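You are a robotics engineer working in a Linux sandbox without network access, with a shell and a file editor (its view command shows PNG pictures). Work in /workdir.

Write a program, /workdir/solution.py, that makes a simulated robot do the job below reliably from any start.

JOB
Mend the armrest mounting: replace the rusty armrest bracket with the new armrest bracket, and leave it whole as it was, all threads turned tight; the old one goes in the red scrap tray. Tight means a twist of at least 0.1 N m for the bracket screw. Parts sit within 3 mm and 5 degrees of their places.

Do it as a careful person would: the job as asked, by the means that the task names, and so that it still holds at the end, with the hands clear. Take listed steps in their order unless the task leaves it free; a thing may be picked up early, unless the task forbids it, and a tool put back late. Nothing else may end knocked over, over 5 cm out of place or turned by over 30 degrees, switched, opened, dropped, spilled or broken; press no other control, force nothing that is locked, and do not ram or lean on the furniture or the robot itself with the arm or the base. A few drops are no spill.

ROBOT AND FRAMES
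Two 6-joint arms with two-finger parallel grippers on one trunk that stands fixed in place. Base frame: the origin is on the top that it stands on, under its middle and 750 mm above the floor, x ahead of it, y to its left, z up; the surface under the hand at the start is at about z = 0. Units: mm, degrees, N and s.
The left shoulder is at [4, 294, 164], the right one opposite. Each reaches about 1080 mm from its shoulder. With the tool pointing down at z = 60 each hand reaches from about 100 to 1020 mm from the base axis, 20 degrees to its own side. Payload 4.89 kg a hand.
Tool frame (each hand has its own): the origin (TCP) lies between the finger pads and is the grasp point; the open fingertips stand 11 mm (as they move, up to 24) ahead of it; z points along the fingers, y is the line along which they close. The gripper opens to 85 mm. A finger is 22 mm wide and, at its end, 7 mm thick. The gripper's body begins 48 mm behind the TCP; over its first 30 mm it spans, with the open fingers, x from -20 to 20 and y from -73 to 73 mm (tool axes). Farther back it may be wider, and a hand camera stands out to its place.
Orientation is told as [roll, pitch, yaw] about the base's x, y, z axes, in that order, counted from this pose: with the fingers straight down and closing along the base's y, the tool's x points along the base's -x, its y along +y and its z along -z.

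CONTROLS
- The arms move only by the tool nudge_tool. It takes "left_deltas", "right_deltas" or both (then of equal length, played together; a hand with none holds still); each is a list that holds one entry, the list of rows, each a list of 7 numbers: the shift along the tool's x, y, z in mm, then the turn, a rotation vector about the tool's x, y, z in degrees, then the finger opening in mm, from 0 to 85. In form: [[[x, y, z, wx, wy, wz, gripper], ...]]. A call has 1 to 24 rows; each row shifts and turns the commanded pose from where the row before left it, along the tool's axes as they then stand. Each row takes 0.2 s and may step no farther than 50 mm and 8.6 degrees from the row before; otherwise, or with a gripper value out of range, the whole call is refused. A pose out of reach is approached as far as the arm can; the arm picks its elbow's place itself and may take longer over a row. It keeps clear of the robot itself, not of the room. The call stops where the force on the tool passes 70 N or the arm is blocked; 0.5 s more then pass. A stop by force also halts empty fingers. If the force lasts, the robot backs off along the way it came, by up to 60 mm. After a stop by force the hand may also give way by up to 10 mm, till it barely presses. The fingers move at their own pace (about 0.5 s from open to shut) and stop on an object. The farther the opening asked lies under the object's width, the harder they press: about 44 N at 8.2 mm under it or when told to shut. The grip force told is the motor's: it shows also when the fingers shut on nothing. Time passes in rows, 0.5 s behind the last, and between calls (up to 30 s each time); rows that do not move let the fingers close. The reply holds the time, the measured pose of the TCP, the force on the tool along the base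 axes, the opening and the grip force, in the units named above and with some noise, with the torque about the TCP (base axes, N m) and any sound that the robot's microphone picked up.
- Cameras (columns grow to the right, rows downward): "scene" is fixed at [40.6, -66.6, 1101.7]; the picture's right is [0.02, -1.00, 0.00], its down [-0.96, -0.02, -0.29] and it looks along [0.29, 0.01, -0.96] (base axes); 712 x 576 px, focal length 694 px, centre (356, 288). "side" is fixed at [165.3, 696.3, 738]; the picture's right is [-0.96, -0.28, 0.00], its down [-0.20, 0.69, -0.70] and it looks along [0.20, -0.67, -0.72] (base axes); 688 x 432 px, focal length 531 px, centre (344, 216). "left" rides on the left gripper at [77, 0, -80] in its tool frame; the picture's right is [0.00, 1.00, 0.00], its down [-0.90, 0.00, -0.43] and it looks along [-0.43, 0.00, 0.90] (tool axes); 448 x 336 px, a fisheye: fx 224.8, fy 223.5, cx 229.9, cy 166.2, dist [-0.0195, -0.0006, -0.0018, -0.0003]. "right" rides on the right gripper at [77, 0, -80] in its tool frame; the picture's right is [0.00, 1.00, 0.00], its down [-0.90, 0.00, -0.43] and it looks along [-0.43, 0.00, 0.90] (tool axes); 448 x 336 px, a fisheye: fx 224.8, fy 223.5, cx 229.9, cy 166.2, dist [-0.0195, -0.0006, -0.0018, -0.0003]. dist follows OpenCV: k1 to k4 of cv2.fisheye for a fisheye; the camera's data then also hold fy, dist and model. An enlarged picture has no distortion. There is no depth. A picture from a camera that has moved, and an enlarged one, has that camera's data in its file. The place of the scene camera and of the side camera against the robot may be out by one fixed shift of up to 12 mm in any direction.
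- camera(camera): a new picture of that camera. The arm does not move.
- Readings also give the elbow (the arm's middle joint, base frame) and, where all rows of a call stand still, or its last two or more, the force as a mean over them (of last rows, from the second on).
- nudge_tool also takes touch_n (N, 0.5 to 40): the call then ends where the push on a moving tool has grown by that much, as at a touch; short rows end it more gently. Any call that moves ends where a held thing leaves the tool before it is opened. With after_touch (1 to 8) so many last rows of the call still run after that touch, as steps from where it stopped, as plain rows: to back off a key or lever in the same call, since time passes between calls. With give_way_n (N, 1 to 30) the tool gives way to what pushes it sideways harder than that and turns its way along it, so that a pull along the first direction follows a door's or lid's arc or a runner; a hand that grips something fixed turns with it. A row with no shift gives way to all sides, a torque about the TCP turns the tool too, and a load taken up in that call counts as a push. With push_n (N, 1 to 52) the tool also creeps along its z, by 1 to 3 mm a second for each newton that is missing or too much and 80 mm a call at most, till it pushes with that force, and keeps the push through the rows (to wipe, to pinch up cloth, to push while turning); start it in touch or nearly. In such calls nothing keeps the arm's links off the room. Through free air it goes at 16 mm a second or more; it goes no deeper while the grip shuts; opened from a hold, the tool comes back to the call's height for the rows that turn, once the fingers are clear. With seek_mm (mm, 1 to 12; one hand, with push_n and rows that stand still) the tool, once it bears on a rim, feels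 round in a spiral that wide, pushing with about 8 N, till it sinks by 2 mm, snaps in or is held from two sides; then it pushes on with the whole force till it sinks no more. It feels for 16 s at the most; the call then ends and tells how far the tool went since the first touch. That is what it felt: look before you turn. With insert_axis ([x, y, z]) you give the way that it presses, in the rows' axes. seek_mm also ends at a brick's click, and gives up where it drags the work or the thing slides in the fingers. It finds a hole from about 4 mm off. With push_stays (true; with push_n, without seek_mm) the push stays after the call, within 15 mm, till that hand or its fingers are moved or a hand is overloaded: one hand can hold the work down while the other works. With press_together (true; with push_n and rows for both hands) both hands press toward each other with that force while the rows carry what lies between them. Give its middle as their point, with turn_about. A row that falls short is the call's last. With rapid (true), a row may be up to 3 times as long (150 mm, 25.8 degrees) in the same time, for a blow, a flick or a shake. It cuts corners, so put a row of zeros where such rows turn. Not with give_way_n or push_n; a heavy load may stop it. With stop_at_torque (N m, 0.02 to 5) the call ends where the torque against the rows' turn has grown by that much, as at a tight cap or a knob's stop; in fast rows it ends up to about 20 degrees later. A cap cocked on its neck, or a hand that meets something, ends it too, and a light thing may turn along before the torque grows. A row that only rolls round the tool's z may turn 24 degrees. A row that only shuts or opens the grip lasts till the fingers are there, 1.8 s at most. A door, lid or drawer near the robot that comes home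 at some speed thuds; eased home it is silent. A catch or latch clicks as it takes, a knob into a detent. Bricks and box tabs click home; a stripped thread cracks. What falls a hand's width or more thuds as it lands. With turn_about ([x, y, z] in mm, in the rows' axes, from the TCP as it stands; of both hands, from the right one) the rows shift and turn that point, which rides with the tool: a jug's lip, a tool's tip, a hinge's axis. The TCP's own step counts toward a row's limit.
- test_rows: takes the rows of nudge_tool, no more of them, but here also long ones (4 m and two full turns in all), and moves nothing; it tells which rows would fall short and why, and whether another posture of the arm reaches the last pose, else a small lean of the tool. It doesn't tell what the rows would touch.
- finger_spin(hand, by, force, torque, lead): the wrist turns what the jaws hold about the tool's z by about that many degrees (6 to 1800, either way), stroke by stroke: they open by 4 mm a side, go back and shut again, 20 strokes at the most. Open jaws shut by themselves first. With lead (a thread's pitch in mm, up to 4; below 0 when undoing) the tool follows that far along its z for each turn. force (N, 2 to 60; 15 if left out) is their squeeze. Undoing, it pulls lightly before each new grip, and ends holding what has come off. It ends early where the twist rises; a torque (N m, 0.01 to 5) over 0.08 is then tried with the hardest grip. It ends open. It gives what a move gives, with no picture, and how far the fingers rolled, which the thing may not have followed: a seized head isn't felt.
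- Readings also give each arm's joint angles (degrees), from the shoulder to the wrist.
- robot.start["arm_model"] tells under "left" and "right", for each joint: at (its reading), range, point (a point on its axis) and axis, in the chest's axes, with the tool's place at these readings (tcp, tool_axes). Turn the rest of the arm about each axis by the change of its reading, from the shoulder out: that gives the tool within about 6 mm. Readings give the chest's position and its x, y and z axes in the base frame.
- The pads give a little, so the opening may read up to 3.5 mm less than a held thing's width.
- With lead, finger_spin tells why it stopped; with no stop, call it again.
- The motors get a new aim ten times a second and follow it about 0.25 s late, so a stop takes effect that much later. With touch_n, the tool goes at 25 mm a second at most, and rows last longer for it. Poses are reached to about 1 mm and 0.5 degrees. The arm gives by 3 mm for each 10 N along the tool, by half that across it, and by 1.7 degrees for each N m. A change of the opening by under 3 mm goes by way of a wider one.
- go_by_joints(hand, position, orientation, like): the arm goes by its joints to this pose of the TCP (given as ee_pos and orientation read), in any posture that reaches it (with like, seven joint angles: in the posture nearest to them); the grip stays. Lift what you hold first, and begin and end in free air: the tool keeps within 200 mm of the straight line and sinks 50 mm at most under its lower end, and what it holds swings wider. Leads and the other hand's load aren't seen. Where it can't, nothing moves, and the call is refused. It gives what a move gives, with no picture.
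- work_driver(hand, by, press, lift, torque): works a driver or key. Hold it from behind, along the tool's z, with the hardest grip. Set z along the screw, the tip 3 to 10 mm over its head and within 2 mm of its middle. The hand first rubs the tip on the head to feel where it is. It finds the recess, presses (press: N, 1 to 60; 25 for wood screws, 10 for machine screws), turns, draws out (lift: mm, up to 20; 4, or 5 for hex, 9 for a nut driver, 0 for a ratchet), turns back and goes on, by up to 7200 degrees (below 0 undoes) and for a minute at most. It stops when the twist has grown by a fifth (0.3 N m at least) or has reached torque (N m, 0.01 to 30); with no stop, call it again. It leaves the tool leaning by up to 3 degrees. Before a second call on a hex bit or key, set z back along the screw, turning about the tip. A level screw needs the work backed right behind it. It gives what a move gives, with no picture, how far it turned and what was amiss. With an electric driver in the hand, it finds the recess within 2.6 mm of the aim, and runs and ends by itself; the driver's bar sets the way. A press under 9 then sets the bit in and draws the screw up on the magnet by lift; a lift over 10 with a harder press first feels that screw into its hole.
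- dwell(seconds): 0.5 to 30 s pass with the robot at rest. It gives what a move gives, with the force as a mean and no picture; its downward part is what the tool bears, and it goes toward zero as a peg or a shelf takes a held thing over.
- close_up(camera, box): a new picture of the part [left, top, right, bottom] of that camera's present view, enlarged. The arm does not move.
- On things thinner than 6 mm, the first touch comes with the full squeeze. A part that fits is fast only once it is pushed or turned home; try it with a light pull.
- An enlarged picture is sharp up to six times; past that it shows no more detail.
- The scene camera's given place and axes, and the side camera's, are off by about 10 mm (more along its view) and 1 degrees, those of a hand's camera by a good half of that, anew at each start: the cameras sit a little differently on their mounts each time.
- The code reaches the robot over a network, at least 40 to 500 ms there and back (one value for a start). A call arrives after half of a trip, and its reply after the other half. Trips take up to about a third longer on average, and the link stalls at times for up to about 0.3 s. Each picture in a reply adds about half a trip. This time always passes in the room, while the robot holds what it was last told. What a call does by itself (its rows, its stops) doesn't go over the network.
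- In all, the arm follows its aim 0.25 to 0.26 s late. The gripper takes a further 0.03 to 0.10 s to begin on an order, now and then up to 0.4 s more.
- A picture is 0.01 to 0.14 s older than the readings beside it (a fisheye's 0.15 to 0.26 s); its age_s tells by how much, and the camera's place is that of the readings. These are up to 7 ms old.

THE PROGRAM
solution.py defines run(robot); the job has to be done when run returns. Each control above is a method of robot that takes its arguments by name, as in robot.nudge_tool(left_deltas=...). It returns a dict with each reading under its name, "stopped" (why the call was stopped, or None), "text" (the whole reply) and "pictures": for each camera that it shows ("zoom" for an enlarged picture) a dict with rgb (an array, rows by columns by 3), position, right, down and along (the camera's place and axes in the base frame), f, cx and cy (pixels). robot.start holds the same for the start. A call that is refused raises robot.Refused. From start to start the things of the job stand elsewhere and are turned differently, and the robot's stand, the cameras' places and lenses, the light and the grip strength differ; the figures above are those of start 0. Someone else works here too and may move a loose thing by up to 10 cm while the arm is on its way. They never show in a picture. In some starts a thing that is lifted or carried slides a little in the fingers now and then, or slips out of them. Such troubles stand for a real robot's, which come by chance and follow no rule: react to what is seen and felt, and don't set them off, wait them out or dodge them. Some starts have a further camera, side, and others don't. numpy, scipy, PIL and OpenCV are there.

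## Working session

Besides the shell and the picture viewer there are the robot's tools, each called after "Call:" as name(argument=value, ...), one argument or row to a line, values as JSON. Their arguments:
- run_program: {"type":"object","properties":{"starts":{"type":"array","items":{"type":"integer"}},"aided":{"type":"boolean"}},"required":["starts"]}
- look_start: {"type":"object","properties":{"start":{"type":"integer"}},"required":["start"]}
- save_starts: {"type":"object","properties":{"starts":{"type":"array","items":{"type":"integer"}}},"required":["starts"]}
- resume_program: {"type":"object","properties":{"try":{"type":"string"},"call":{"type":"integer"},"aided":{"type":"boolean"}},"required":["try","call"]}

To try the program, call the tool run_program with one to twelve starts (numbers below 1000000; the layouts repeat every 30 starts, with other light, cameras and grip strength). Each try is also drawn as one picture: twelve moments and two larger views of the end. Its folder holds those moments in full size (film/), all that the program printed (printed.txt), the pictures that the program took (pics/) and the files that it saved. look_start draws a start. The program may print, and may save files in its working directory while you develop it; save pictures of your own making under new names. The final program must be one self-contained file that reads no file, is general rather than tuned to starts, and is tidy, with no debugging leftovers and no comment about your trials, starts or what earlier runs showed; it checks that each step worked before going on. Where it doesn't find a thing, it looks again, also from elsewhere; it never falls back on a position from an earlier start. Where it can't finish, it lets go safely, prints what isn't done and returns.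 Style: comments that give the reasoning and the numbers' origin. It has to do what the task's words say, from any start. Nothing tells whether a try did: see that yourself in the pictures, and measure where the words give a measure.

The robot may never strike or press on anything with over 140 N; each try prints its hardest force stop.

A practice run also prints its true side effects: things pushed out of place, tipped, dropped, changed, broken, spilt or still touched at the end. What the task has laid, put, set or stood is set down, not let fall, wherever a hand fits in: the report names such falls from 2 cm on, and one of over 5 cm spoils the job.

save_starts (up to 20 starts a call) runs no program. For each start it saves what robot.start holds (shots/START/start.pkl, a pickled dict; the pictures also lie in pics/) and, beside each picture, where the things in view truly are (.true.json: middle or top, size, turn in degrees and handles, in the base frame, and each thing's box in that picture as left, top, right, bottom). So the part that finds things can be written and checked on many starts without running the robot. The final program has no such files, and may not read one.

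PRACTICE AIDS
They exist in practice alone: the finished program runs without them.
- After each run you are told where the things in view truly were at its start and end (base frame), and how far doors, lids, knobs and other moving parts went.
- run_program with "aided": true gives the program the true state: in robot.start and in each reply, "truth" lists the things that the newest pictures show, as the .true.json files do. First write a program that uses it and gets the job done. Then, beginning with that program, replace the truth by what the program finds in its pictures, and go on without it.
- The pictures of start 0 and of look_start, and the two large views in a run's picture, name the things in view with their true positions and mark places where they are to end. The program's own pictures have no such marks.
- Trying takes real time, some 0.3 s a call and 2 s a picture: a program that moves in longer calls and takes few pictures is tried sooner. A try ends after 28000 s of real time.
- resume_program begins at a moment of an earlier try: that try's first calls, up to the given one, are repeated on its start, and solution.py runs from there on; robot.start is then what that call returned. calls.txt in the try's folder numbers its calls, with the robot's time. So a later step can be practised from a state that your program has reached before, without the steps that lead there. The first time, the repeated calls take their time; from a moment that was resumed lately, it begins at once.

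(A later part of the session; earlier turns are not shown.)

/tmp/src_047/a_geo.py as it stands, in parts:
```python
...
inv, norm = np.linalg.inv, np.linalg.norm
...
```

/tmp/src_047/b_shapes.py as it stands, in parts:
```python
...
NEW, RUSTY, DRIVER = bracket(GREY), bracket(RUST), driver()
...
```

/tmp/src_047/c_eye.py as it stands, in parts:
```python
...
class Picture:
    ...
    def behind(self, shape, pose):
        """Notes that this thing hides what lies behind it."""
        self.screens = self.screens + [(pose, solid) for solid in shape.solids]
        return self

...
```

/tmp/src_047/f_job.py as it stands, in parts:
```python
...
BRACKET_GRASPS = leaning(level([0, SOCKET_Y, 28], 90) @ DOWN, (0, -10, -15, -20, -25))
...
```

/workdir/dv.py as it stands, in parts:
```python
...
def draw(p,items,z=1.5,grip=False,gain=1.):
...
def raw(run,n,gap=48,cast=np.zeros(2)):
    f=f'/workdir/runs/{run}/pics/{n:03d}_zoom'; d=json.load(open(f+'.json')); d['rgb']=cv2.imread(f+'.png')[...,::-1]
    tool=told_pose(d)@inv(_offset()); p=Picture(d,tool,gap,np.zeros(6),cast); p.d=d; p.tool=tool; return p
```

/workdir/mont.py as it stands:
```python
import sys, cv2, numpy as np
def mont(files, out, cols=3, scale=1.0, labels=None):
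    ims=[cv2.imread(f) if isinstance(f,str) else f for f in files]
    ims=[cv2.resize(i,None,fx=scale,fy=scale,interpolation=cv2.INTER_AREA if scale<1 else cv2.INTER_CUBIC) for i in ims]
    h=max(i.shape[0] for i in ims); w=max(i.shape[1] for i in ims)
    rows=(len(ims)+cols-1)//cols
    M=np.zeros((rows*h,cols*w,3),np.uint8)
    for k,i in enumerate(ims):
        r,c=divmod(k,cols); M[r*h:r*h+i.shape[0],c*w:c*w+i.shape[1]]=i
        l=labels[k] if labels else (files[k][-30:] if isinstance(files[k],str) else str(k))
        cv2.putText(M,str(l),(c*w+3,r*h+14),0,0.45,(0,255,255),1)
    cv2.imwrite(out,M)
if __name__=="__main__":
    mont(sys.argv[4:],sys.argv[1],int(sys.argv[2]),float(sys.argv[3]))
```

```bash
cd /workdir; cat src/f_job.py
```

```text
# ----------------------------------------------------------------------- the job

def leaning(grasp, leans=(0, 10, 15, 20, 25)):
    """A grasp, then the same with the hand leant about its closing line, as near the arm's foot it must be."""
    return [grasp @ turn(y=angle) for angle in leans]


def tilts(*angles):
    """No tilt, and tilts by each of these angles to all sides, about 8 degrees apart."""
    return [np.eye(4)] + [turn(*apply(turn(z=side), [angle, 0, 0])) for angle in angles
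                          for side in np.linspace(0, 360, 4 * round(angle / 5 + 0.5), endpoint=False)]


def stray_grasps(pose):
    """Hand poses that take a screw at this pose, the handiest first, each with its opening and the width that it holds.

    The first for a lying screw takes its head by the pads' corner, so that the shank sticks out, away from the camera.
    """
    head, middle, tip = apply(pose, [(0, 0, -2.5), (0, 0, -SCREW_LENGTH / 2), SCREW_TIP])
    yaws = (0, -90, 90, -30, 30, -60, 60)
    # The hand's lean and its shift along the pads; the pads' lower corner stays over the ground.
    leans = [(0, 0), (0, -6), (0, 6), (25, -6), (-25, 6), (0, -9), (0, 9), (40, -7.5), (-40, 7.5)]
    if 40 < lean(pose) < 140:
        along, leans = bearing(tip - head), leans[1::-1] + leans[2:]
        holds = [(head, along), (head, along + 180)] + [(middle, yaw) for yaw in (along + 90, along - 90, *yaws)]
    else:
        holds = [(head if lean(pose) < 40 else tip - 1.5 * UP, yaw) for yaw in yaws]
    for (angle, aside), (point, yaw) in product(leans, holds):
        grasp = level(point, yaw) @ turn(y=angle) @ shift(aside, 0, fingertip(11) - 4) @ DOWN
        x, y, z = apply(inv(grasp) @ pose, SCREW.points).T
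        inside = (abs(x) < 11) & (z < fingertip(11))
        width = 11 if np.mean(inside[SCREW.owner == 0]) > 0.2 else 6  # the head's, or the shank's
        if abs(wrap(yaw)) < 96:  # the camera never points ahead, where the leaflet stands
            yield grasp @ shift(y=(y[inside].min() + y[inside].max()) / 2), np.ptp(y[inside]) + 9, width


# Grasps, as hand poses in the thing's frame. The fingertips stop 2 to 3 mm over what lies under them.
COVER_GRASPS = leaning(shift(z=28) @ DOWN, (0,))
BRACKET_GRASPS = leaning(level([0, SOCKET_Y, 28], 90) @ DOWN, (0, -10, -15, -20, -25))
DRIVER_GRASPS = leaning(shift(z=-19) @ DOWN)
SCREW_GRASP = shift(z=18.6) @ DOWN
SCREW_SQUEEZE = 5.0  # the opening asked for on a head of 11 mm: about 30 N
SCREW_TIP = (0, 0, -SCREW_LENGTH)
# How a stray screw may rest: on its tip, on its head, or on the rims of both.
ATTITUDES = [np.eye(4), turn(x=180)] + [turn(z=yaw) @ turn(y=-75) for yaw in range(0, 360, 10)]
# As far as the gripper's body can lean over the seat. A hole takes the 12 degrees that a lying screw then still leans.
STAND_UP = turn(y=63) @ DOWN
COVER_PARK, SPARE_PLACE = shift(40, -110, -PLATE), shift(20, -195)  # free places on the seat, in the mount's frame
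MEETING = level([420, 40, 449], 45)  # the driver's pose when the right hand comes to its bar
RIGHT_PARK = level([480, -480, 400]) @ DOWN
LOOSE = HEAD_HEIGHT + THREAD  # the head's top over the plate, when the screw is not turned in
PARKED = SCREW_LENGTH - BLOCK_BORE  # the head's top over the block
TIGHT = 0.17  # N m: the 0.1 asked for, and a margin for the noise of two readings
RECESS = 2.0  # how deep the bit sits in a head


class Job(Handler):

    def __init__(self, robot):
        super().__init__(robot)
        self.helper = Arm(robot, 'right')
        self.helper_camera = Camera(self.helper)
        lying = [raised(LYING, z) for z in (SEAT_Z, 0)]
        self.mount = Thing('armrest mounting', COVERED, [MOUNT_Z])
        self.cover = Thing('cover', COVER, [SEAT_Z, MOUNT_Z + 8, 0], (-90, 90))
        self.rusty = Thing('rusty bracket', RUSTY, [MOUNT_Z] + lying)
        self.new = Thing('new bracket', NEW, [REST_Z] + lying)
        self.block = Thing('screw block', BLOCK, [BLOCK_HEIGHT], (-180, 0))
        self.tray = Thing('red tray', TRAY, [TRAY_Z], (-90, 90))
        self.driver = Thing('electric driver', DRIVER, [DRIVER_Z], (-45, 45))
        self.stand = Thing("driver's stand", STAND, [STAND_Z], (-90, 90))
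        self.screws = [Thing('screw', SCREW, [SEAT_Z]) for _ in SCREW_HOLES]
        # For each screw that stands in a hole: the thing with the hole, and the head's pose in its frame.
        self.homes = {screw: (self.mount, shift(x, 0, HEAD_HEIGHT)) for screw, x in zip(self.screws, SCREW_HOLES)}
        self.fumbles = []  # the grasps at a stray screw that have just failed
        self.way = None  # whether the driver's bar was last seen set to drive in

    def screens(self):
        screens = [(SCREW, base.pose @ head) for base, head in self.homes.values() if base.pose is not None]
        return screens + ([(BARE, self.mount.pose)] if self.mount.shape in (RUSTY, NEW) else [])

    def steps(self):
        """The steps in their order: what each does, its method and that method's arguments."""
        yield 'the things found', self.get_bearings
        yield 'the cover taken off', self.cover_off
        for k, screw in enumerate(self.screws):
            yield f'screw {k + 1} undone', self.drive, screw, False
        yield 'the driver put back', self.return_driver
        for k, screw in enumerate(self.screws):
            yield f'screw {k + 1} taken out', self.move_screw, screw, self.block, shift(BLOCK_HOLES[k]), PARKED
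        yield 'the rusty bracket in the tray', self.scrap_rusty
        yield 'the new bracket on the pins', self.fit_new
        for k, screw in reversed(list(enumerate(self.screws))):
            yield f'screw {k + 1} put in', self.move_screw, screw, self.mount, shift(SCREW_HOLES[k]), LOOSE
        for k, screw in enumerate(self.screws):
            yield f'screw {k + 1} driven tight', self.drive, screw, True
        yield 'the driver put back', self.return_driver
        yield 'the cover put on', self.cover_on

    def give_up(self):
        """Sets down what is still held, by touch, and takes the hand clear."""
        try:
            if self.check_hold() and self.load is self.driver:
                self.persist(self.return_driver, tries=2)
        except Unfinished:
            pass
        try:
            if self.check_hold():
                x, y = (self.mount.pose @ SPARE_PLACE)[:2, 3]
                self.go(level([x, y, self.height()]) @ DOWN)
                self.arm.move(at_height(self.arm.aim, SEAT_Z + 20), pace=5, touch=6)
                self.release(self.arm.pose @ self.grip)
            self.arm.move(at_height(self.arm.aim, max(300, self.arm.aim[2, 3])))
        except Trouble as trouble:
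            print('the hand could not be taken clear:', trouble)

    # ------------------------------------------------------------ looking round

    def get_bearings(self):
        self.arm.opening = 60
        self.arm.move(at_height(self.arm.aim, 420))
        self.helper.move(at_height(self.helper.aim, RIGHT_PARK[2, 3]), RIGHT_PARK)
        if not self.camera.mount.any():
            self.calibrate()
        # Everything is found before anything is undone, and while the hand is empty and its view free.
        things = self.mount, self.new, self.tray, self.driver
        for picture in self.wide_looks(LOOKOUTS):
            for thing in things:
                if thing.pose is None:
                    thing.pose = self.sight(thing, picture)
            if all(thing.pose is not None for thing in things):
                return
        raise Trouble('not seen: ' + ', '.join(thing.name for thing in things if thing.pose is None))

    def calibrate(self):
        """Learns how the camera sits on the hand, from looks at the block from several sides."""
        middle = self.survey(self.block, 250)[:3, 3]
        views = []
        # Yaw, pitch, distance and side step. The side steps lead away from the leaflet behind the block.
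        for yaw, pitch, distance, side in ((0, 0, 190, 0), (-80, 0, 210, -45), (-80, -20, 240, 0), (0, 20, 230, 50),
                                           (80, 0, 210, 45), (80, -20, 300, 0), (0, 0, 330, 0)):
            goal = self.camera.vantage(middle, distance, yaw, 25, pitch) @ shift(y=side)
            if self.arm.reaches(goal, 0):
                self.arm.move(*self.arm.route(goal, 0))
                picture = self.camera.take(middle, 78)
                pose = locate(BLOCK, picture, [self.block.pose @ turn(z=a) for a in range(-6, 7, 2)], 28,
                              [3, 3, 10, 0, 0, 3])
                views += [(picture, pose)] if pose is not None else []
        if len(views) < 5:
            raise Trouble('too few looks showed the screw block')
        mount, self.block.pose, share = calibrate(BLOCK, *zip(*views), BLOCK_HEIGHT)
        if share < 0.6:
            raise Trouble('the looks at the screw block do not agree')
        self.camera.mount = mount

    # ---------------------------------------------------------------- the cover

    def beside(self, seat, offset):
        """A vantage for find(): the load is held at this offset from its seat, and leaves the view free."""
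        return lambda pose: pose @ shift(*offset) @ seat @ inv(self.grip)

    def cover_off(self):
        if self.cover.pose is None:
            self.cover.pose = self.survey(self.mount)
        if not self.load:
            self.pick(self.cover, COVER_GRASPS, 32, 40)
            self.lift(30)
        self.set_down(self.mount.pose @ COVER_PARK, 0, 8)
        self.mount.shape = RUSTY

    def cover_on(self):
        arm = self.arm
        if not self.load:
            self.pick(self.cover, COVER_GRASPS, 32, 40)
            self.lift(30)
        mount = self.find(self.mount, self.beside(np.eye(4), (60, -65, 70)))
        self.inspect()  # here, over the dark seat: over the bracket, its edges would pass for the cover's
        self.go(raised(mount, PIN_TOP + 12) @ inv(self.grip))
        arm.move(raised(mount, PIN_TOP + 6) @ inv(self.grip), pace=5)
        # The cover fits its pins closely, and is fast once it has snapped onto them.
        arm.sound = ''
        self.lower(self.grip[:3, 3], mount[:3, 3], PIN_TOP, 4, 4)
        if 'snap' not in arm.sound:
            arm.nudge([arm.aim] * 4, push_n=15, seek_mm=3)
        if not self.check_hold() or (arm.pose @ self.grip)[2, 3] > mount[2, 3] + 5:
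            raise Trouble('the cover has not gone onto its pins')
        self.release(mount)
        if 'snap' not in arm.sound:
            self.press(raised(mount, COVER_HEIGHT))
        miss = between(mount, self.survey(self.cover, 180))
        if norm(miss[:3]) > 3 or norm(miss[3:]) > 3 or 'snap' not in arm.sound:
            raise Trouble('the cover has not snapped into its place')

    def press(self, top):
        """Presses on a place with the shut fingers."""
        arm = self.arm
        arm.fingers(0)
        arm.move(raised(top, fingertip(0) + 10) @ DOWN, pace=10)
        arm.move(raised(top, fingertip(0) - 4) @ DOWN, pace=3, touch=5)
        arm.nudge([arm.aim] * 8, push_n=30)
        arm.rise(40)
        arm.fingers(60)

    # ------------------------------------------------------------- the brackets

    def scrap_rusty(self):
        if not self.load:
            if self.rusty.pose is None:
                self.rusty.pose = self.mount.pose
            self.pick(self.rusty, BRACKET_GRASPS, 48, 45)
            self.lift(35)
        self.mount.shape = BARE

        def vantage(tray):
            # The bracket leaves the view free straight under the camera; at 370 mm it passes over the driver.
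            goal = self.camera.vantage(tray[:3, 3], 370, heading(tray) + 90, 0)
            return self.reachable(shift(out) @ goal for out in (0, 50, 100, 150))

        tray = self.find(self.tray, vantage)
        # Near the arm's foot the hand has to lean outward: the bracket then lands on its far end first.
        far_end = shift(100, 0, TRAY_FLOOR - TRAY_Z)
        seats = [far_end @ turn(y=tilt) @ shift(-88 if tilt else -100) @ turn(z=yaw) @ shift(y=-33) @ LYING
                 for tilt in (0, 4, 8, 12, 16) for yaw in (0, 180)]
        goal = shift(8) @ self.reachable(shift(-8) @ tray @ seat @ inv(self.grip) for seat in seats)
        self.set_down(goal @ self.grip, TRAY_Z, 8)
        self.arm.rise(150, pace=45)
        inside = between(self.survey(self.tray, 340), self.survey(self.rusty, 300))
        if abs(inside[0]) > 30 or abs(inside[1]) > 50:
            raise Trouble('the rusty bracket is not in the tray')

    def fit_new(self):
        if not self.load:
            self.pick(self.new, BRACKET_GRASPS, 48, 45)
            self.lift(35)
        mount = self.find(self.mount, self.beside(np.eye(4), (0, 50, 45)))
        self.set_down(mount, PIN_TOP + PLATE, 4, force=6)
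        miss = between(mount, self.survey(self.new))
        if norm(miss[:3]) > 2.5 or norm(miss[3:]) > 3:
            raise Trouble('the new bracket is not in its place')
        self.mount.shape, self.mount.pose = NEW, at_height(level(self.new.pose[:3, 3], heading(self.new.pose)), MOUNT_Z)

    # --------------------------------------------------------------- the screws

    def over_hole(self, base, hole):
        """Brings the fingers over a hole, and gives the hole's pose as seen from there."""
        def vantage(pose):
            # The fingers hide what lies ahead of them, so they stand past the thing's middle.
            x, y, z = (pose @ hole)[:3, 3]
            return level([max(x, pose[0, 3] + 30), y, z + 65]) @ DOWN
        return level((self.find(base, vantage) @ hole)[:3, 3])

    def stands(self, hole, height):
        """Whether a screw stands in this hole, upright or leaning, with its head at this height."""
        pivot = raised(hole, -3)
        guesses = [pivot @ tilt @ shift(z=height + 3) for tilt in tilts(7, 13, 19)]
        pose = locate(SCREW, self.camera.take(guesses[0][:3, 3], 14), guesses, 5, [1, 1, 0, 3, 3, 0], 0.66)
        return pose is not None and norm(apply(pose, [0, 0, -height - 3]) - pivot[:3, 3]) < 2.5

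    def see_load(self, last, pads):
        if self.load.shape is not SCREW:
            return super().see_load(last, pads)
        # A screw is too small for its size to tell its distance, so its depth in the fingers is kept.
        # Its tip is seen to about 1.5 mm, no better than the grip tells it, so only a clear change counts.
        picture, head = self.camera.take(apply(last, SCREW.points), 6), shift(z=-HEAD_HEIGHT / 2)
        near, share = fit(SCREW, picture, last, [1, 1, 0, 1.5, 1.5, 0])
        pose = near if share > 0.55 else None
        if share < 0.72:
            guesses = [last @ head @ tilt @ inv(head) for tilt in tilts(8, 16, 24, 32, 40)]
            other = locate(SCREW, picture, guesses, 6, [1, 1, 0, 4, 4, 0], max(0.6, share + 0.12))
            pose = pose if other is None else other
        if pose is None:
            return None
        moved = norm(apply(pose - last, SCREW_TIP)) > 2 or lean(inv(last) @ pose) > 7
        return pose if moved else last

    def at_home(self, screw):
        """Whether a screw stands in the hole in which it was left. If not, it counts as strayed."""
        if screw not in self.homes:
            return False
        base, head = self.homes[screw]
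        self.arm.opening = 11 + SCREW_PLAY
        for yaw in (0, -35):
            hole = self.over_hole(base, at_height(head, 0))
            screw.pose = raised(hole, head[2, 3])
            self.go(raised(hole, 50) @ turn(z=yaw) @ DOWN)
            if self.stands(hole, head[2, 3]):
                return True
        del self.homes[screw]
        return False

    def take_screw(self, screw):
        """Sees to it that the screw hangs upright in the fingers."""
        if self.load and self.attempt >= 2:  # it sits badly, so it is better taken anew
            self.lay_out()
        for _ in range(5):
            if not self.load and self.at_home(screw):
                self.seize(screw, screw.pose @ SCREW_GRASP, 11, SCREW_SQUEEZE)
                self.lift(22)
                del self.homes[screw]
            elif not self.load:
                self.recover(screw)
            if lean(DOWN @ self.grip) < 20:
                return
            if lean(STAND_UP @ self.grip) < 22 and apply(self.grip, SCREW_TIP)[0] < -16:  # 5 mm past the pads
                self.stand_up(screw)
            else:
                self.lay_out()
        raise Trouble('the screw has not come upright')

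    def insert(self, hole, height, attitude):
        """Stands the screw that is held in a hole, with its head at this height."""
        depth = SCREW_LENGTH - height
        self.set_down(raised(hole, -depth) @ attitude @ shift(z=SCREW_LENGTH), depth, depth - 2.5, SCREW_TIP, force=3)

    def move_screw(self, screw, base, hole, height):
        self.take_screw(screw)
        place = self.over_hole(base, hole)
        self.insert(place, height, np.eye(4))
        self.homes[screw] = base, raised(hole, height)
        if not self.stands(place, height) and not self.at_home(screw):
            raise Trouble('the screw does not stand in its hole')

    # ------------------------------------------------- a screw that has got away

    def brass_spots(self, screw):
        """Places where wide looks from two sides agree on a speck of brass that is none of the other screws."""
        others = np.array([pose[:3, 3] for shape, pose in self.screens() if shape is SCREW]).reshape(-1, 3)
        near = screw.pose[:2, 3] + [(0, 0), (0, 120), (-90, -60), (80, 60), (0, 240)]
        earlier = []
        for picture in self.wide_looks([*near, *LOOKOUTS], 220):
            size = 11 * picture.focal / (picture.eye[2] - SEAT_Z / 2)
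            lines = [(picture.eye, sight) for sight in picture.specks(size, 7)
                     if all(norm(np.cross(others - picture.eye, sight), axis=1) > 9)]
            for line, other in product(lines, earlier):
                if norm(np.cross(line[1], other[1])) > 0.12:  # else the crossing tells no height
                    spot, miss = crossing([line, other])
                    if miss < 2 and -12 < spot[2] < MOUNT_Z + SOCKET_TOP + 15:
                        yield spot
            earlier += lines

    def find_stray(self, screw):
        self.arm.opening, tried = 60, []
        for spot in self.brass_spots(screw):
            if any(norm(spot - other) < 12 for other in tried):
                continue
            tried.append(spot)
            pictures = []
            for yaw in (-75, 0, 75):
                goal = self.camera.vantage(spot, max(230, 240 - spot[2]), yaw, 27)
                if self.arm.reaches(goal, self.height()):
                    self.go(goal)
                    pictures.append(self.camera.take(spot, 24))
            guesses = [shift(*spot) @ attitude @ shift(z=SCREW_LENGTH / 2) for attitude in ATTITUDES]
            pose = match_brass(SCREW, pictures, guesses, 15) if pictures else None
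            if pose is not None:
                return pose
        raise Unfinished('a screw is lost')

    def clashes(self, grasp, opening):
        """How many points of the hand would meet the things that are known, on its way down to a grasp."""
        points = np.vstack([apply(raised(grasp, z), hand_points(round(opening))) for z in (3, 30, 60, 90)])
        things = [(thing.shape, thing.pose) for thing in (self.mount, self.block, self.cover, self.new, self.tray)]
        return sum(np.sum(solid.holds(apply(inv(pose), points), 1.0))
                   for shape, pose in things + self.screens() + [(SEAT, self.mount.pose)] for solid in shape.solids)

    def recover(self, screw):
        """Finds a stray screw and picks it up as it stands or lies, by a grasp that has room."""
        def drawbacks(choice):
            return self.clashes(*choice[:2]) + sum(10 * (norm(between(choice[0], old)) < 20) for old in self.fumbles)

        screw.pose = self.find_stray(screw)
        for grasp, opening, width in sorted(stray_grasps(screw.pose), key=drawbacks):
            if self.arm.reaches(grasp, self.height()):
                self.fumbles.append(grasp)
                self.arm.opening = opening
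                self.go(raised(grasp, 40))
                if lean(screw.pose) < 1:  # a screw that is round has no heading of its own
                    screw.pose = level(screw.pose[:3, 3], heading(grasp))
                self.seize(screw, grasp, width, width - 6.0)
                self.lift(25)
                self.fumbles.clear()
                return
        raise Unfinished('a screw lies out of reach')

    def lay_out(self):
        """Lays the screw that is held in the middle of the seat, its tip away from the robot."""
        arm, on_head = self.arm, self.grip[2, 2] > 0.7
        way = np.array([0, 1, 0]) if on_head else -self.grip[:3, 2]  # where the tip will point, in the tool frame
        place = (self.mount.pose @ SPARE_PLACE)[:3, 3]
        hands = [level(place, yaw) @ DOWN for yaw in sorted(range(-150, 121, 15), key=abs)]
        hand = self.reachable(raised(hand, 50) for hand in sorted(hands, key=lambda hand: -round(hand[0, :3] @ way, 1)))
        self.go(hand)
        arm.move(raised(hand, -35), pace=2, touch=3)
        arm.fingers(self.width + SCREW_PLAY)
        self.load.pose, self.load = arm.pose @ self.grip, None
        if on_head:  # a finger tips it over
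            arm.move(arm.aim @ shift(y=18), pace=2)
        arm.rise(50)

    def stand_up(self, screw):
        """Stands a screw that is held lying in the bracket's near hole, which is free while one is on its way.

        The hand leans over, camera up and away from the shoulder, so that the wrist stays high.
        """
        hole = shift(SCREW_HOLES[0])
        place = self.over_hole(self.mount, hole)
        self.arm.rise(90, pace=30)
        hand = self.reachable(raised(place, 20) @ turn(z=yaw) @ STAND_UP @ shift(z=-20)
                              for yaw in (-90, -70, -110, -45))
        held = hand @ self.grip
        self.insert(place, LOOSE, shift(*-held[:3, 3]) @ held)
        self.homes[screw] = self.mount, raised(hole, LOOSE)
        self.arm.rise(90, pace=30)

    # --------------------------------------------------------------- the driver

    def take_driver(self):
        if not self.load:
            self.pick(self.driver, DRIVER_GRASPS, 42, 65)
            self.stand.pose = at_height(self.driver.pose, STAND_Z)
            self.lift(DRIVER_Z - 20)

    def return_driver(self):
        self.take_driver()
        seat = shift(z=DRIVER_Z - STAND_Z)
        self.go(raised(self.stand.pose @ seat, DRIVER_Z - 20) @ inv(self.grip))
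        stand = self.find(self.stand, self.beside(seat, (12, 0, STAND_BORE + 30)))
        self.set_down(stand @ seat, STAND_BORE, 8, (0, 0, -DRIVER_LENGTH), force=6)

    def set_bar(self, inward):
        """The right hand pushes the driver's bar across: with its green end in, it drives in."""
        helper = self.helper
        self.go(MEETING @ inv(self.grip))
        self.inspect()
        # The open fingers come level round the bar, 3 mm under its middle to stay clear of the body.
        fork = self.arm.pose @ self.grip @ shift(z=-BAR_DEPTH - 3) @ turn(y=-80) @ DOWN
        ready = fork @ shift(z=-120)
        helper.move(shift(60, -60, 0) @ ready, ready)

        def drives_in():
            picture = self.helper_camera.take(fork[:3, 3], 45)
            red, green = (np.sum(picture.likeness(picture.rgb, colour) > 0.75) for colour in (RED, GREEN))
            return bool(red > green)

        self.way = drives_in()
        if self.way != inward:
            helper.move(fork, pace=20)
            helper.move(fork @ shift(y=-21 if inward else 21), pace=1.5, touch=8)
            helper.move(fork, ready, pace=20)
            self.way = drives_in()
        helper.move(shift(60, -60, 0) @ ready, RIGHT_PARK)
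        if self.way != inward:
            raise Trouble("the driver's bar has not gone across")

    def drive(self, screw, inward):
        """Sets the bit in a screw's recess and presses, which starts the motor, till the screw moves no more."""
        self.take_driver()
        if self.way != inward:
            self.set_bar(inward)
        arm, head = self.arm, self.homes[screw][1]
        seat = head @ shift(z=DRIVER_LENGTH)
        mount = self.find(self.mount, self.beside(seat, (55, 0, 25)))
        self.go(raised(mount @ seat, 12) @ inv(self.grip))
        self.inspect()
        arm.move(raised(mount @ seat, 7) @ inv(self.grip), pace=5)
        # The driver's swing between the pads is what the camera tells least well, so a miss is made up along x.
        for aside in (0, -3, 3):
            if self.run_screw(screw, shift(aside) @ mount, inward):
                return
        raise Trouble('the screw has not followed the driver')

    def run_screw(self, screw, mount, inward):
        """One go with the driver. Tells whether the screw has ended where it should."""
        arm, head = self.arm, self.homes[screw][1]
        tip, top = apply(self.grip, [0, 0, -DRIVER_LENGTH]), (mount @ head)[:3, 3]

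        def standing():
            """How far the screw stands out of its thread, if the bit is in its recess."""
            return apply(arm.pose, tip)[2] + RECESS - mount[2, 3] - HEAD_HEIGHT

        arm.bring(tip, top + 3 * UP, pace=3)
        self.homes[screw] = self.mount, at_height(head, LOOSE)  # as high as it may stand from now on
        if not arm.bring(tip, top - (head[2, 3] + 2) * UP, pace=1, touch=3):
            raise Trouble('the bit met no screw')
        before = standing()
        stopped = self.drive_in() if inward else self.drive_out()
        after = standing()
        arm.rise(15, pace=5)
        # A bit that rides on the head's rim also stands high, but it does not rise.
        out = after > (THREAD / 2 if after > before + 2.5 else THREAD - 1)
        if not (after < THREAD / 3 if inward else out):
            return False
        if not stopped:
            raise Trouble('the screw has not come to its stop')
        self.homes[screw] = self.mount, at_height(head, HEAD_HEIGHT if inward else LOOSE)
        return True

    def drive_out(self):
        """Keeps a steady push while the screw rises. Tells whether it has ceased to rise."""
        arm, heights = self.arm, []
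        for _ in range(6):
            arm.nudge([arm.aim] * 20, push_n=12, insert_axis=[float(c) for c in -arm.aim[2, :3]])
            heights.append(arm.pose[2, 3])
            if len(heights) > 1 and abs(heights[-1] - heights[-2]) < 0.6:
                return True
        return False

    def drive_in(self):
        """Follows the screw down a millimetre at a time. Tells whether it has come to a stop.

        The motor runs from a push of 7 N on and the arm gives, so the screw sets the pace. Once it is
        home, the twist leaps to about 0.5 N m and lifts the bit out of the recess: the wrist feels that
        twist, or the push that builds up. To push on would only hammer the driver up in the fingers.
        """
        arm = self.arm
        idle_force, idle_torque, stalls = arm.force[2], arm.torque[2], 0
        for _ in range(20):
            pace = 0 if arm.force[2] - idle_force > 11.5 else 0.25
            arm.nudge([raised(arm.aim, -pace * row) for row in (1, 2, 3, 4)])
            stalls += pace == 0
            if arm.torque[2] - idle_torque > TIGHT or stalls == 2:
                return True
        return False


def run(robot):
    job = Job(robot)
    steps = list(job.steps())
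    for done, (words, action, *arguments) in enumerate(steps):
        try:
            job.persist(action, *arguments)
        except Unfinished as reason:
            print('stopped:', reason)
            print('not done:', '; '.join(step[0] for step in steps[done:]))
            job.give_up()
            return
        print('done:', words)
    job.arm.move(at_height(job.arm.aim, 300))
```

```bash
cd /workdir; cat dv.py; cat t23.py; cat t22.py; cat hooks.py; cat f.sh; cat pv.py; ls runs | tail -30
```

```text
"""offline helpers"""
import pickle,glob,numpy as np,cv2
from mont import mont
for f in sorted(glob.glob('/workdir/src/[a-f]_*.py')): exec(compile(open(f).read(),f,'exec'))
def tool_of(l,h='left'):
    T=shift(*l[h+'_ee_pos']); T[:3,:3]=Rotation.from_euler('xyz',l[h+'_orientation'],degrees=True).as_matrix(); return T@DOWN
import re,types
@cache
def _cast(s):
    g=glob.glob(f'/workdir/shots/{s}/start.pkl')
    if not g: return np.zeros(2)
    st=pickle.load(open(g[0],'rb')); return Camera(types.SimpleNamespace(robot=types.SimpleNamespace(start=st),side='left',pose=tool_of(st))).cast
def cast_of(f): return _cast(int(re.search(r'start(\d+)',f).group(1)))
def load(f,m=None):
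    d=pickle.load(open(f,'rb'))
    if np.ndim(d['rgb'])<3: d['rgb']=cv2.imdecode(d['rgb'],1)
    if m is None: m=d.get('mount',np.zeros(6))
    p=Picture(d,tool_of(d['last']),d['last']['left_finger_gap'],m,d['cast'] if 'cast' in d else cast_of(f)); p.d=d; p.tool=tool_of(d['last']); return p
def u8(o): return np.ascontiguousarray(np.clip(np.nan_to_num(o),0,255).astype('u1')[...,::-1])
def draw(p,items,z=1.5,grip=False,gain=1.):
    im=cv2.resize(u8(np.asarray(p.d['rgb'],float)*gain),None,fx=z,fy=z,interpolation=cv2.INTER_CUBIC)
    for sh,T in items:
        e=Edges(p,sh,T,.7); px=p.pixels(apply(T,e.points)); ok=(np.abs(e.misses(T))<np.maximum(.4,e.scale))&(e.clear>.3)
        for q,o in zip(px,ok): cv2.circle(im,tuple(((q+.5)*z*16-8).astype(int).tolist()),int(8*z),(0,255,0) if o else (255,0,255),-1,cv2.LINE_AA,4)
    if grip:
        for T,s in p.screens[1:]:
            for a,b,_,_ in s.edges():
                u=p.pixels(apply(T,[a,b]))*z; cv2.line(im,tuple(u[0].astype(int).tolist()),tuple(u[1].astype(int).tolist()),(255,255,0),1)
    return im
def ortho(p,T,hx,hy,res):
    a,b=np.meshgrid(np.arange(-hx,hx+1e-6,res),np.arange(-hy,hy+1e-6,res)); return p.colours(p.pixels(apply(T,np.stack([a,-b,0*a],-1))))
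def tpose(t):
    n=t['name']; c=np.array(t['centre'],float); y=t['yaw']
    if 'armrest bracket' in n: return level(c,y+90)@shift(0,-25,-4)
    if n=='screw cover': return level(c,y+90)@shift(z=-8.5)
    if n=='screw block': return level(c,y)@shift(z=6)
    if 'tray' in n: return level([c[0],c[1],25],y+90)
    if n.startswith('electric'): return level(c,y)@shift(z=67)
np.set_printoptions(precision=2,suppress=True,linewidth=170)
import json
@cache
def _offset():
    st=pickle.load(open('/workdir/shots/0/start.pkl','rb')); return inv(tool_of(st))@told_pose(st['pictures']['left'])
def raw(run,n,gap=48,cast=np.zeros(2)):
    f=f'/workdir/runs/{run}/pics/{n:03d}_zoom'; d=json.load(open(f+'.json')); d['rgb']=cv2.imread(f+'.png')[...,::-1]
    tool=told_pose(d)@inv(_offset()); p=Picture(d,tool,gap,np.zeros(6),cast); p.d=d; p.tool=tool; return p
from dv import *
rgb=cv2.imread(glob.glob('runs/047_start218/pics/000_left.png')[0])[...,::-1] if glob.glob('runs/047_start218/pics/000_left.png') else None
cast=np.zeros(2)
if rgb is not None:
    lower = rgb[-110:-15, 60:-60].reshape(-1, 3).astype(float); g = lower[np.argsort(lower.sum(axis=1))][len(lower) // 10:len(lower) * 4 // 9]
    cast = 0.8 * (hue(g.mean(axis=0)) - np.log([1.04, 0.95]))
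print('cast',cast)
t=Thing('red tray', TRAY, [TRAY_Z], (-90, 90))
for n in (318,324):
    p=raw('047_start218',n,cast=cast); p.behind(RUSTY,p.tool@inv(BRACKET_GRASPS[0]))
    depth=p.eye[2]-25; middle=p.eye[:2]+[depth*np.tan(np.radians(8)),0]
    for pose,s in search(TRAY,p,t.guesses(middle),0.6*depth,4,apart=True):
        q,s2=search(TRAY,p,t.guesses(pose[:2,3]),25,1)[0]; print(n,pose[:3,3],round(s,2),q[:3,3],round(s2,2),np.mean(p.sees(apply(q,TRAY.points))),p.tint(apply(q,TRAY.patches[0][0]),RED))
from dv import *
ims=[]
for n in (241,245,305):
    p=raw('047_start218',n); std=p.tool@inv(BRACKET_GRASPS[0]); pads=p.tool@shift(z=fingertip(48)-4)
    print(n,p.tool[:3,3],'hand lean',180-lean(p.tool))
    out=[]
    for slide in (-8,0,8,16):
        for sw in range(-30,31,5):
            T,s=fit(RUSTY,p,pads@shift(z=slide)@turn(y=sw)@inv(pads)@std,[3]*6); out.append((s,between(std,T),T))
    out.sort(key=lambda o:-o[0])
    for o in out[:3]: print('  %.2f'%o[0],o[1])
    ims.append(draw(p,[(RUSTY,out[0][2])],500/max(p.rgb.shape)))
mont(ims,'v/a.png',3,1)
p=raw('047_start218',318); t=Thing('red tray', TRAY, [TRAY_Z], (-90, 90))
depth=p.eye[2]-25; middle=p.eye[:2]+[depth*np.tan(np.radians(8)),0]
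for pose,s in search(TRAY,p,t.guesses(middle),0.6*depth,4,apart=True):
    q,s2=search(TRAY,p,t.guesses(pose[:2,3]),25,1)[0]; print(pose[:3,3],round(s,2),q[:3,3],round(s2,2),np.mean(p.sees(apply(q,TRAY.points))),p.tint(apply(q,TRAY.patches[0][0]),RED))


# ---------------------------------------------------------------- dev hooks
import pickle, time
np.set_printoptions(precision=1, suppress=True, linewidth=200)
class Spy:
    def __init__(s, robot):
        s.robot = robot; s.start = robot.start; s.last = robot.start; s.Refused = robot.Refused; s.n = 0; s.calls = 0; s.truth = robot.start.get('truth'); s.tag = ''
        if 'left' not in s.start.get('pictures', {}):
            s.start = dict(s.start, pictures={h: robot.camera(camera=h)['pictures'][h] for h in ('left', 'right')})
        if 'arm_model' not in s.start: s.start['arm_model'] = dict(left=dict(point=[[60, 420, 0]]), right=dict(point=[[60, -420, 0]]))
    def __getattr__(s, name):
        def call(**k):
            r = getattr(s.robot, name)(**k); s.calls += 1
            if 'left_ee_pos' in r: s.last = r
            if name == 'close_up':
                s.n += 1; s.truth = r.get('truth'); p = r['pictures']['zoom']
                d = dict(p, last={a: b for a, b in s.last.items() if a not in ('pictures', 'truth')}, truth=s.truth, mount=MOUNT[0], cast=CAST[k['camera']], side=k['camera'])
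                d['rgb'] = cv2.imencode('.png', p['rgb'])[1]
                pickle.dump(d, open('p%03d.pkl' % s.n, 'wb'))
            elif name != 'test_rows':
                for l in r['text'].split('\n'):
                    if l.startswith('heard'): print('      >', l, 't', r['t'])
            return r
        return call
    def st(s, tag='', h='left'):
        l = s.last; print('     ', tag, 't', l['t'], l[h+'_ee_pos'], l[h+'_orientation'], 'F', l[h+'_wrist_force'], 'T', l[h+'_ft_torque'], 'gap', l[h+'_finger_gap'], (l['stopped'] or '')[-40:] if tag not in ('touch',) else '')
MOUNT = [np.zeros(6)]
SPY = [None]; CAST = {}
_cinit = Camera.__init__
def cinit(self, arm): _cinit(self, arm); CAST[arm.side] = self.cast
Camera.__init__ = cinit
NAMES = {id(v): k for k, v in list(globals().items()) if isinstance(v, Shape)}
def true_poses(shape):
    n = NAMES[id(shape)]; out = []
    for t in SPY[0].truth or []:
        if 'centre' not in t: continue
        c = np.array(t['centre'], float); y = t.get('yaw', 0); m = t['name']
        if (m == 'armrest bracket' and n == 'NEW') or (m == 'rusty armrest bracket' and n in ('RUSTY', 'COVERED')): out.append((c, (0, 25, 4), t))
        if m == 'screw cover' and n == 'COVER': out.append((c, (0, 0, 8.5), t))
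        if m == 'screw block' and n == 'BLOCK': out.append((c, (0, 0, -6), t))
        if m == 'red scrap tray' and n == 'TRAY': out.append((c, (0, 0, -12.5), t))
        if m == 'tool block' and n == 'STAND': out.append((c, (42, 0, -35), t))
        if m == 'typist seat' and n == 'BARE': out.append((c, (0, -155, -32), t))
        if m == 'bracket screw' and n == 'SCREW': out.append((c, (0, 0, -7.5), t))
        if m == 'electric cross screwdriver shaft' and n == 'DRIVER' and t.get('pivot'): out.append((np.array(t['pivot'], float), (0, 0, -220), t))
    return out
_fit = fit; LASTFIT = []
def fit(*a, **k):
    r = _fit(*a, **k); LASTFIT.append(round(float(r[1]), 2)); return r
_locate = locate; LOG = []
def locate(shape, picture, guesses, radius, doubt, *more):
    LASTFIT.clear(); t0 = time.process_time(); pose = _locate(shape, picture, guesses, radius, doubt, *more); n = NAMES[id(shape)]; s = SPY[0]
    LOG.append(dict(n=s.n, shape=n, pose=pose, guesses=guesses, radius=radius, doubt=doubt, screens=[(p, [k for k, v in globals().items() if isinstance(v, Shape) and so in v.solids][:1]) for p, so in picture.screens[5:]]))
    pickle.dump(LOG, open('log.pkl', 'wb'))
    ref = pose if pose is not None else guesses[0]; T = sorted(true_poses(shape), key=lambda o: norm(apply(ref, o[1]) - o[0]))
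    e = 'err %s tilt %s/%.0f' % (apply(ref, T[0][1]) - T[0][0], T[0][2].get('tilt'), lean(ref)) if T else ''
    tints = [round(picture.tint(apply(ref, p), c), 1) for p, c in shape.patches]
    print('   p%03d' % s.n, n, 'OK' if pose is not None else 'NONE', ref[:3, 3], '%.1f' % heading(ref), [LASTFIT[0], max(LASTFIT)], tints, e)
    return pose
_calibrate = calibrate
def calibrate(*a):
    r = _calibrate(*a); MOUNT[0] = r[0]; print('   calib', r[0], r[1][:3, 3], round(r[2], 2)); return r
_nudge = Arm.nudge; MOVES = []
def nudge(self, poses, **o):
    g0 = self.gap; a0 = self.aim; p0 = self.pose
    try: r = _nudge(self, poses, **o)
    except Trouble: SPY[0].st('STOP', self.side); raise
    MOVES.append((self.side, a0, p0, poses[-1], self.pose, len(poses), o, r, SPY[0].last['t'], self.force))
    if r or 'push_n' in o or (len(poses) == 1 and g0 - self.gap > 3): SPY[0].st('touch' if r else 'push' if o else 'grip', self.side)
    return r
Arm.nudge = nudge
_release = Handler.release
def release(self, pose):
    print('      release: off', between(pose, self.arm.pose @ self.grip)); _release(self, pose)
Handler.release = release
_run = run
def run(robot):
    import builtins, io, traceback
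    SPY[0] = Spy(robot); f = open('dev.txt', 'w'); P = builtins.print
    def pr(*a, **k):
        text = ' '.join(map(str, a))
        if not text.startswith(' '): text += '   [t %.0f, call %d]' % (SPY[0].last['t'], SPY[0].calls)
        P(text, file=f, flush=True)
        if not text.startswith((' ', 'done')): P(text[:170])
    globals()['print'] = pr
    try: _run(SPY[0])
    except Exception: pr(' ' + traceback.format_exc()); pr('CRASH', traceback.format_exc().split('\n')[-2])
    pickle.dump(MOVES, open('moves.pkl', 'wb'))
_drive_in = Job.drive_in
def drive_in(self):
    n = len(MOVES); r = _drive_in(self); print('      in:', ' '.join('%.1f/%.0f' % (m[4][2, 3], m[9][2]) for m in MOVES[n:]), 'T', self.arm.torque, r); return r
Job.drive_in = drive_in
_run_screw = Job.run_screw
def run_screw(self, screw, mount, inward):
    r = _run_screw(self, screw, mount, inward)
    if not r: print('MISS of the bit')
    return r
Job.run_screw = run_screw
_match = match_brass
def match_brass(shape, pictures, guesses, radius):
    pose = _match(shape, pictures, guesses, radius); s = SPY[0]; ref = pose if pose is not None else guesses[0]
    T = sorted(true_poses(shape), key=lambda o: norm(apply(ref, o[1]) - o[0]))
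    print('   p%03d' % s.n, 'BRASS', 'OK' if pose is not None else 'NONE', ref[:3, 3], 'tilt %.0f' % lean(ref), 'to %.0f' % bearing(-ref[:3, 2]), 'err %s tilt %s' % (apply(ref, T[0][1]) - T[0][0], T[0][2].get('tilt')) if T else '')
    return pose
def _say(name):
    f = getattr(Job, name)
    def g(self, *a): print('    --', name, 't', SPY[0].last['t'], 'call', SPY[0].calls); return f(self, *a)
    setattr(Job, name, g)
for _n in ('recover', 'lay_out', 'stand_up'): _say(_n)
#!/bin/sh
sed -e 's/  */ /g' -e 's/\[ /[/g' | cut -c1-${1:-140}
"""pv.py run:n run:n ... : draws logged fits (n with a trailing r: raw)"""
import sys
from dv import *
def show(items,cols=5,size=270,out='v/a.png'):
    ims=[]
    for item in items:
        if ':' in item: r,item=item.split(':'); a,b=r.split('_'); run=f'runs/{a}_start{b}'; LOG=pickle.load(open(run+'/log.pkl','rb'))
        raw=item.endswith('r'); n=int(item.rstrip('r'))
        p=load(f'{run}/p{n:03d}.pkl'); it=[]
        for l in LOG:
            if l['n']==n and not raw:
                for T,nm in l['screens']:
                    if nm: p.behind(globals()[nm[0]],T)
                it.append((globals()[l['shape']],l['pose'] if l['pose'] is not None else l['guesses'][0]))
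        ims.append(draw(p,it,size/max(p.rgb.shape)))
    mont(ims,out,cols,1,items)
if __name__=='__main__': show(sys.argv[1:])
045_start3
045_start4
045_start5
045_start6
045_start7
045_start8
045_start9
046_start12
046_start13
046_start14
046_start15
046_start16
046_start17
046_start18
046_start19
046_start20
046_start21
047_start210
047_start211
047_start212
047_start213
047_start214
047_start215
047_start216
047_start217
047_start218
047_start219
047_start220
047_start221
048_start218
```

```bash
cd /workdir; ls runs/047_start218; cat runs/047_start218/printed.txt; ls runs/047_start218/pics | tail -40; cat ik.py; cat x8.py; cat x9.py
```

```text
calls.txt
film
film.png
pics
printed.txt
solution.py
done: the things found
done: the cover taken off
done: screw 1 undone
done: screw 2 undone
done: screw 3 undone
done: the driver put back
done: screw 1 taken out
done: screw 2 taken out
done: screw 3 taken out
trouble: the rusty bracket stopped 32.3 mm short of its place
trouble: stopped in row 6 (left hand): the held thing left the tool; the commanded pose is now the measured one
trouble: stopped in row 4 (left hand): the arm was blocked (forearm on something outside); the commanded pose is now the measured one
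stopped: the red tray was not found within reach
not done: the rusty bracket in the tray; the new bracket on the pins; screw 3 put in; screw 2 put in; screw 1 put in; screw 1 driven tight; screw 2 driven tight; screw 3 driven tight; the driver put back; the cover put on
220_zoom.json
220_zoom.png
227_zoom.json
227_zoom.png
230_zoom.json
230_zoom.png
241_zoom.json
241_zoom.png
245_zoom.json
245_zoom.png
278_zoom.json
278_zoom.png
281_zoom.json
281_zoom.png
282_zoom.json
282_zoom.png
285_zoom.json
285_zoom.png
295_zoom.json
295_zoom.png
305_zoom.json
305_zoom.png
309_zoom.json
309_zoom.png
312_zoom.json
312_zoom.png
315_zoom.json
315_zoom.png
318_zoom.json
318_zoom.png
321_zoom.json
321_zoom.png
324_zoom.json
324_zoom.png
329_zoom.json
329_zoom.png
332_zoom.json
332_zoom.png
335_zoom.json
335_zoom.png
from dv import *
st=pickle.load(open('shots/0/start.pkl','rb')); M=st['arm_model']['left']
at,P,A=np.array(M['at']),np.array(M['point'],float),np.array(M['axis'],float); T0=np.eye(4); T0[:3,3]=M['tcp']; T0[:3,:3]=np.array(M['tool_axes']).T
C=shift(*st['chest position'])
def fk(q):
    T=C.copy(); pts=[]
    for k in range(7):
        pts.append(apply(T,P[k])); T=T@shift(*P[k])@turn(*(A[k]*(q[k]-at[k])))@shift(*-P[k])
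    return T@T0,np.array(pts)
def ik(goal,q):
    fr=[0,1,3,4,5,6]
    def f(x): qq=q.copy(); qq[fr]=x; return between(goal,fk(qq)[0])*[1,1,1,5,5,5]
    r=least_squares(f,q[fr]); q=q.copy(); q[fr]=r.x; return q,norm(r.fun)
if __name__=='__main__':
    print(M['range'],fk(at)[1].round())
    for hole in ((239,5),(339,-95)):
      for yaw in (130,-20,-45,-70,-90,-110,-135):
        q=at.copy(); s=fk(q)[0]
        for u in np.linspace(0,1,12):
            g=level(np.array([*hole,100])*u+s[:3,3]*(1-u),yaw*u)@turn(y=65*u)@DOWN; q,e=ik(g,q)
        print(hole,yaw,q.round(),round(e),fk(q)[1][3:].round().tolist())

# experiment: drop each screw on its way, then let the normal step recover it
def drop(self, k):
    rng = np.random.default_rng(int(abs(SPY[0].start['left_ee_pos'][0] * 10)) + k)
    arm = self.arm; s = self.screws[k]; self.take_screw(s); m = self.mount.pose[:3, 3]
    spots = [(m[0] + rng.uniform(-70, 90), m[1] + rng.uniform(-20, 45)), (m[0] + rng.uniform(10, 90), m[1] + rng.uniform(60, 160)), (m[0] + rng.uniform(40, 100), m[1] + rng.uniform(150, 200))]
    x, y = spots[2 - k]
    self.go(level([x, y, 138], 0) @ DOWN); arm.fingers(19); self.load = None; s.pose = level([x, y, 70]); arm.rise(60, pace=30)
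    print('  dropped', k, round(x), round(y))
_steps = Job.steps
def steps(self):
    S = list(_steps(self))
    yield from S[:6]
    for k in range(3):
        yield 'drop', self.drop, k
        yield S[6 + k]
Job.steps, Job.drop = steps, drop

# experiment: drop the new bracket and the cover on the paths of the brackets, then find and pick them again
def tell(tag, name):
    for t in SPY[0].truth or []:
        if t['name'] == name and t['centre'][1] > -290: print('  TRUE', tag, t['centre'], 'yaw', t['yaw'], 'tilt', t['tilt'], t.get('size'))
def drop(self, k):
    rng = np.random.default_rng(int(abs(SPY[0].start['left_ee_pos'][0] * 10)) + k)
    arm = self.arm; m = self.mount.pose
    thing = self.cover if k < 2 else self.new
    if not self.load:
        if k < 2:
            if self.cover.pose is None: self.cover.pose = self.survey(self.mount)
            self.pick(self.cover, COVER_GRASPS, 32, 40); self.lift(30); self.mount.shape = RUSTY
        else:
            self.pick(self.new, BRACKET_GRASPS, 48, 45); self.lift(35)
    if not hasattr(self, 'rest') and k >= 2: self.rest = self.new.pose
    self.inspect()
    if k < 2: a, b, z = m, m @ COVER_PARK, self.height()
    elif k % 2 == 0: a, b, z = self.rest, m, self.height()
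    else: a, b, z = m, level(self.tray.pose[:3, 3], 0), 290
    share = rng.uniform(0.1, 0.9); p = a @ step(between(a, b) * share)
    goal = level([*p[:2, 3], 0], heading(p)) @ inv(self.grip); goal = at_height(goal, z)
    self.go(self.reachable(shift(o) @ goal for o in (0, 50, 100)))
    arm.fingers(self.width + 12); arm.gap, g = 0, arm.gap; self.check_hold(); arm.gap = g; arm.rise(30)
    print('  dropped', thing.name, k, goal[:3, 3])
    for pic in self.wide_looks([thing.pose[:2, 3]]): tell('p%03d' % SPY[0].n, 'screw cover' if k < 2 else 'armrest bracket')
_steps = Job.steps
def steps(self):
    S = list(_steps(self))
    yield S[0]
    yield 'drop', self.drop, 0
    yield 'drop', self.drop, 1
    yield S[1]
    for k in range(2, 6): yield 'drop', self.drop, k
    yield 'pick', self.pick, self.new, BRACKET_GRASPS, 48, 45
Job.steps, Job.drop = steps, drop
_persist = Job.persist
Job.persist = lambda self, *a, **k: _persist(self, *a, tries=3)
Job.give_up = lambda self: None
```

```bash
cd /workdir; cat > t24.py <<'E'
from dv import *
ims=[]
for n in (318,324,329):
    p=raw('047_start218',n); p.behind(RUSTY,p.tool@inv(BRACKET_GRASPS[0]))
    ims.append(draw(p,[],420/max(p.rgb.shape),grip=True))
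mont(ims,'v/a.png',3,1)
E
python3 t24.py; sed -n 225,340p runs/047_start218/calls.txt | cut -c1-150 | awk 'NR%1==0' | grep -v test_rows | tail -50
```

```text
234 320.2 s nudge_tool
236 322.0 s nudge_tool
237 323.2 s nudge_tool
238 325.0 s nudge_tool
240 327.6 s nudge_tool
241 327.6 s close_up
243 333.1 s nudge_tool
244 333.1 s close_up
245 336.6 s close_up
247 342.2 s nudge_tool
248 342.2 s close_up
250 343.4 s nudge_tool
251 344.8 s nudge_tool
252 347.2 s nudge_tool
253 348.0 s nudge_tool
254 349.9 s nudge_tool
256 351.1 s nudge_tool
257 351.2 s close_up
259 352.4 s nudge_tool
260 354.0 s nudge_tool
261 355.4 s nudge_tool
262 357.0 s nudge_tool
263 358.8 s nudge_tool
264 360.0 s nudge_tool
266 363.2 s nudge_tool
267 363.3 s close_up
269 367.9 s nudge_tool
270 368.0 s close_up
272 370.4 s nudge_tool
273 370.5 s close_up
275 374.3 s nudge_tool
276 374.4 s close_up
278 378.0 s nudge_tool
279 378.1 s close_up
281 382.9 s nudge_tool
282 382.9 s close_up
284 386.6 s nudge_tool
285 386.6 s close_up
287 389.9 s nudge_tool
288 390.9 s nudge_tool
289 391.0 s close_up
291 393.8 s nudge_tool
292 393.9 s close_up
294 397.1 s nudge_tool
295 397.2 s close_up
296 401.4 s nudge_tool
297 404.3 s nudge_tool
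298 405.2 s nudge_tool
299 407.0 s nudge_tool
300 408.4 s nudge_tool
```

View /workdir/v/a.png

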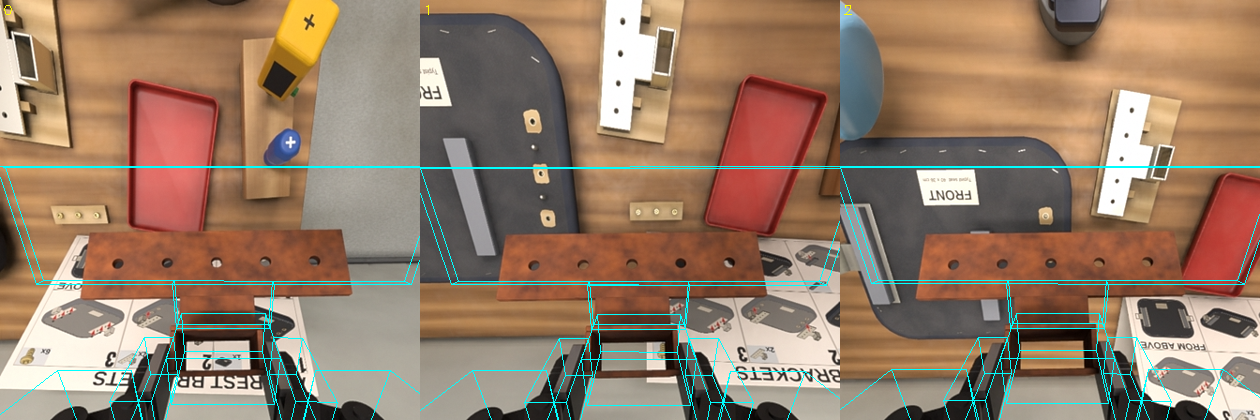

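```bash
cd /workdir; for d in runs/*; do f=$d/dev.txt; [ -f $f ] || f=$d/printed.txt; [ -f $f ] || continue; awk -v d=$d '/^done/{last=$0} /left the tool|slipped out/{ if ($0 ~ /^trouble/) print d, "| after:", substr(last,1,45), "|", substr($0,1,60)}' $f; done | grep -v -e 045_ -e 046_ | cut -c6-170; ls runs | sed 's/_.*//' | uniq -c | tr '\n' ' '
```

```text
025_start4 | after: done: the screws undone   [t 198, call 112] | trouble: stopped in row 10 (left hand): the held thing left 
025_start7 | after: done: the screws undone   [t 219, call 139] | trouble: stopped in row 5 (left hand): the held thing left t
027_start14 | after: done: screw 1 taken out   [t 227, call 137] | trouble: stopped in row 10 (left hand): the held thing left 
034_start27 | after: done: the driver put back   [t 794, call 457] | trouble: stopped in row 7 (left hand): the held thing left t
040_start34 | after: done: the driver put back   [t 196, call 124] | trouble: stopped in row 15 (left hand): the held thing left 
040_start36 | after: done: the driver put back   [t 198, call 124] | trouble: stopped in row 5 (left hand): the held thing left t
044_start130 | after: done: drop   [t 291, call 185] | trouble: stopped in row 12 (left hand): the held thing left 
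047_start214 | after: done: the rusty bracket in the tray | trouble: stopped in row 8 (left hand): the held thing left t
047_start218 | after: done: screw 3 taken out | trouble: stopped in row 6 (left hand): the held thing left t
      1 003       1 004       1 005       1 006       1 007       1 008       1 009       1 010       1 011       4 012       1 013       1 014       1 015       1 016       1 017       1 018       1 019      12 020       1 021       1 022       1 023       1 024       2 025       4 026       4 027       1 028       1 029       1 030       4 031       1 032       1 033       2 034       1 035       1 036       1 037       1 038       1 039       8 040      12 044      12 045      10 046      12 047       1 048 
```

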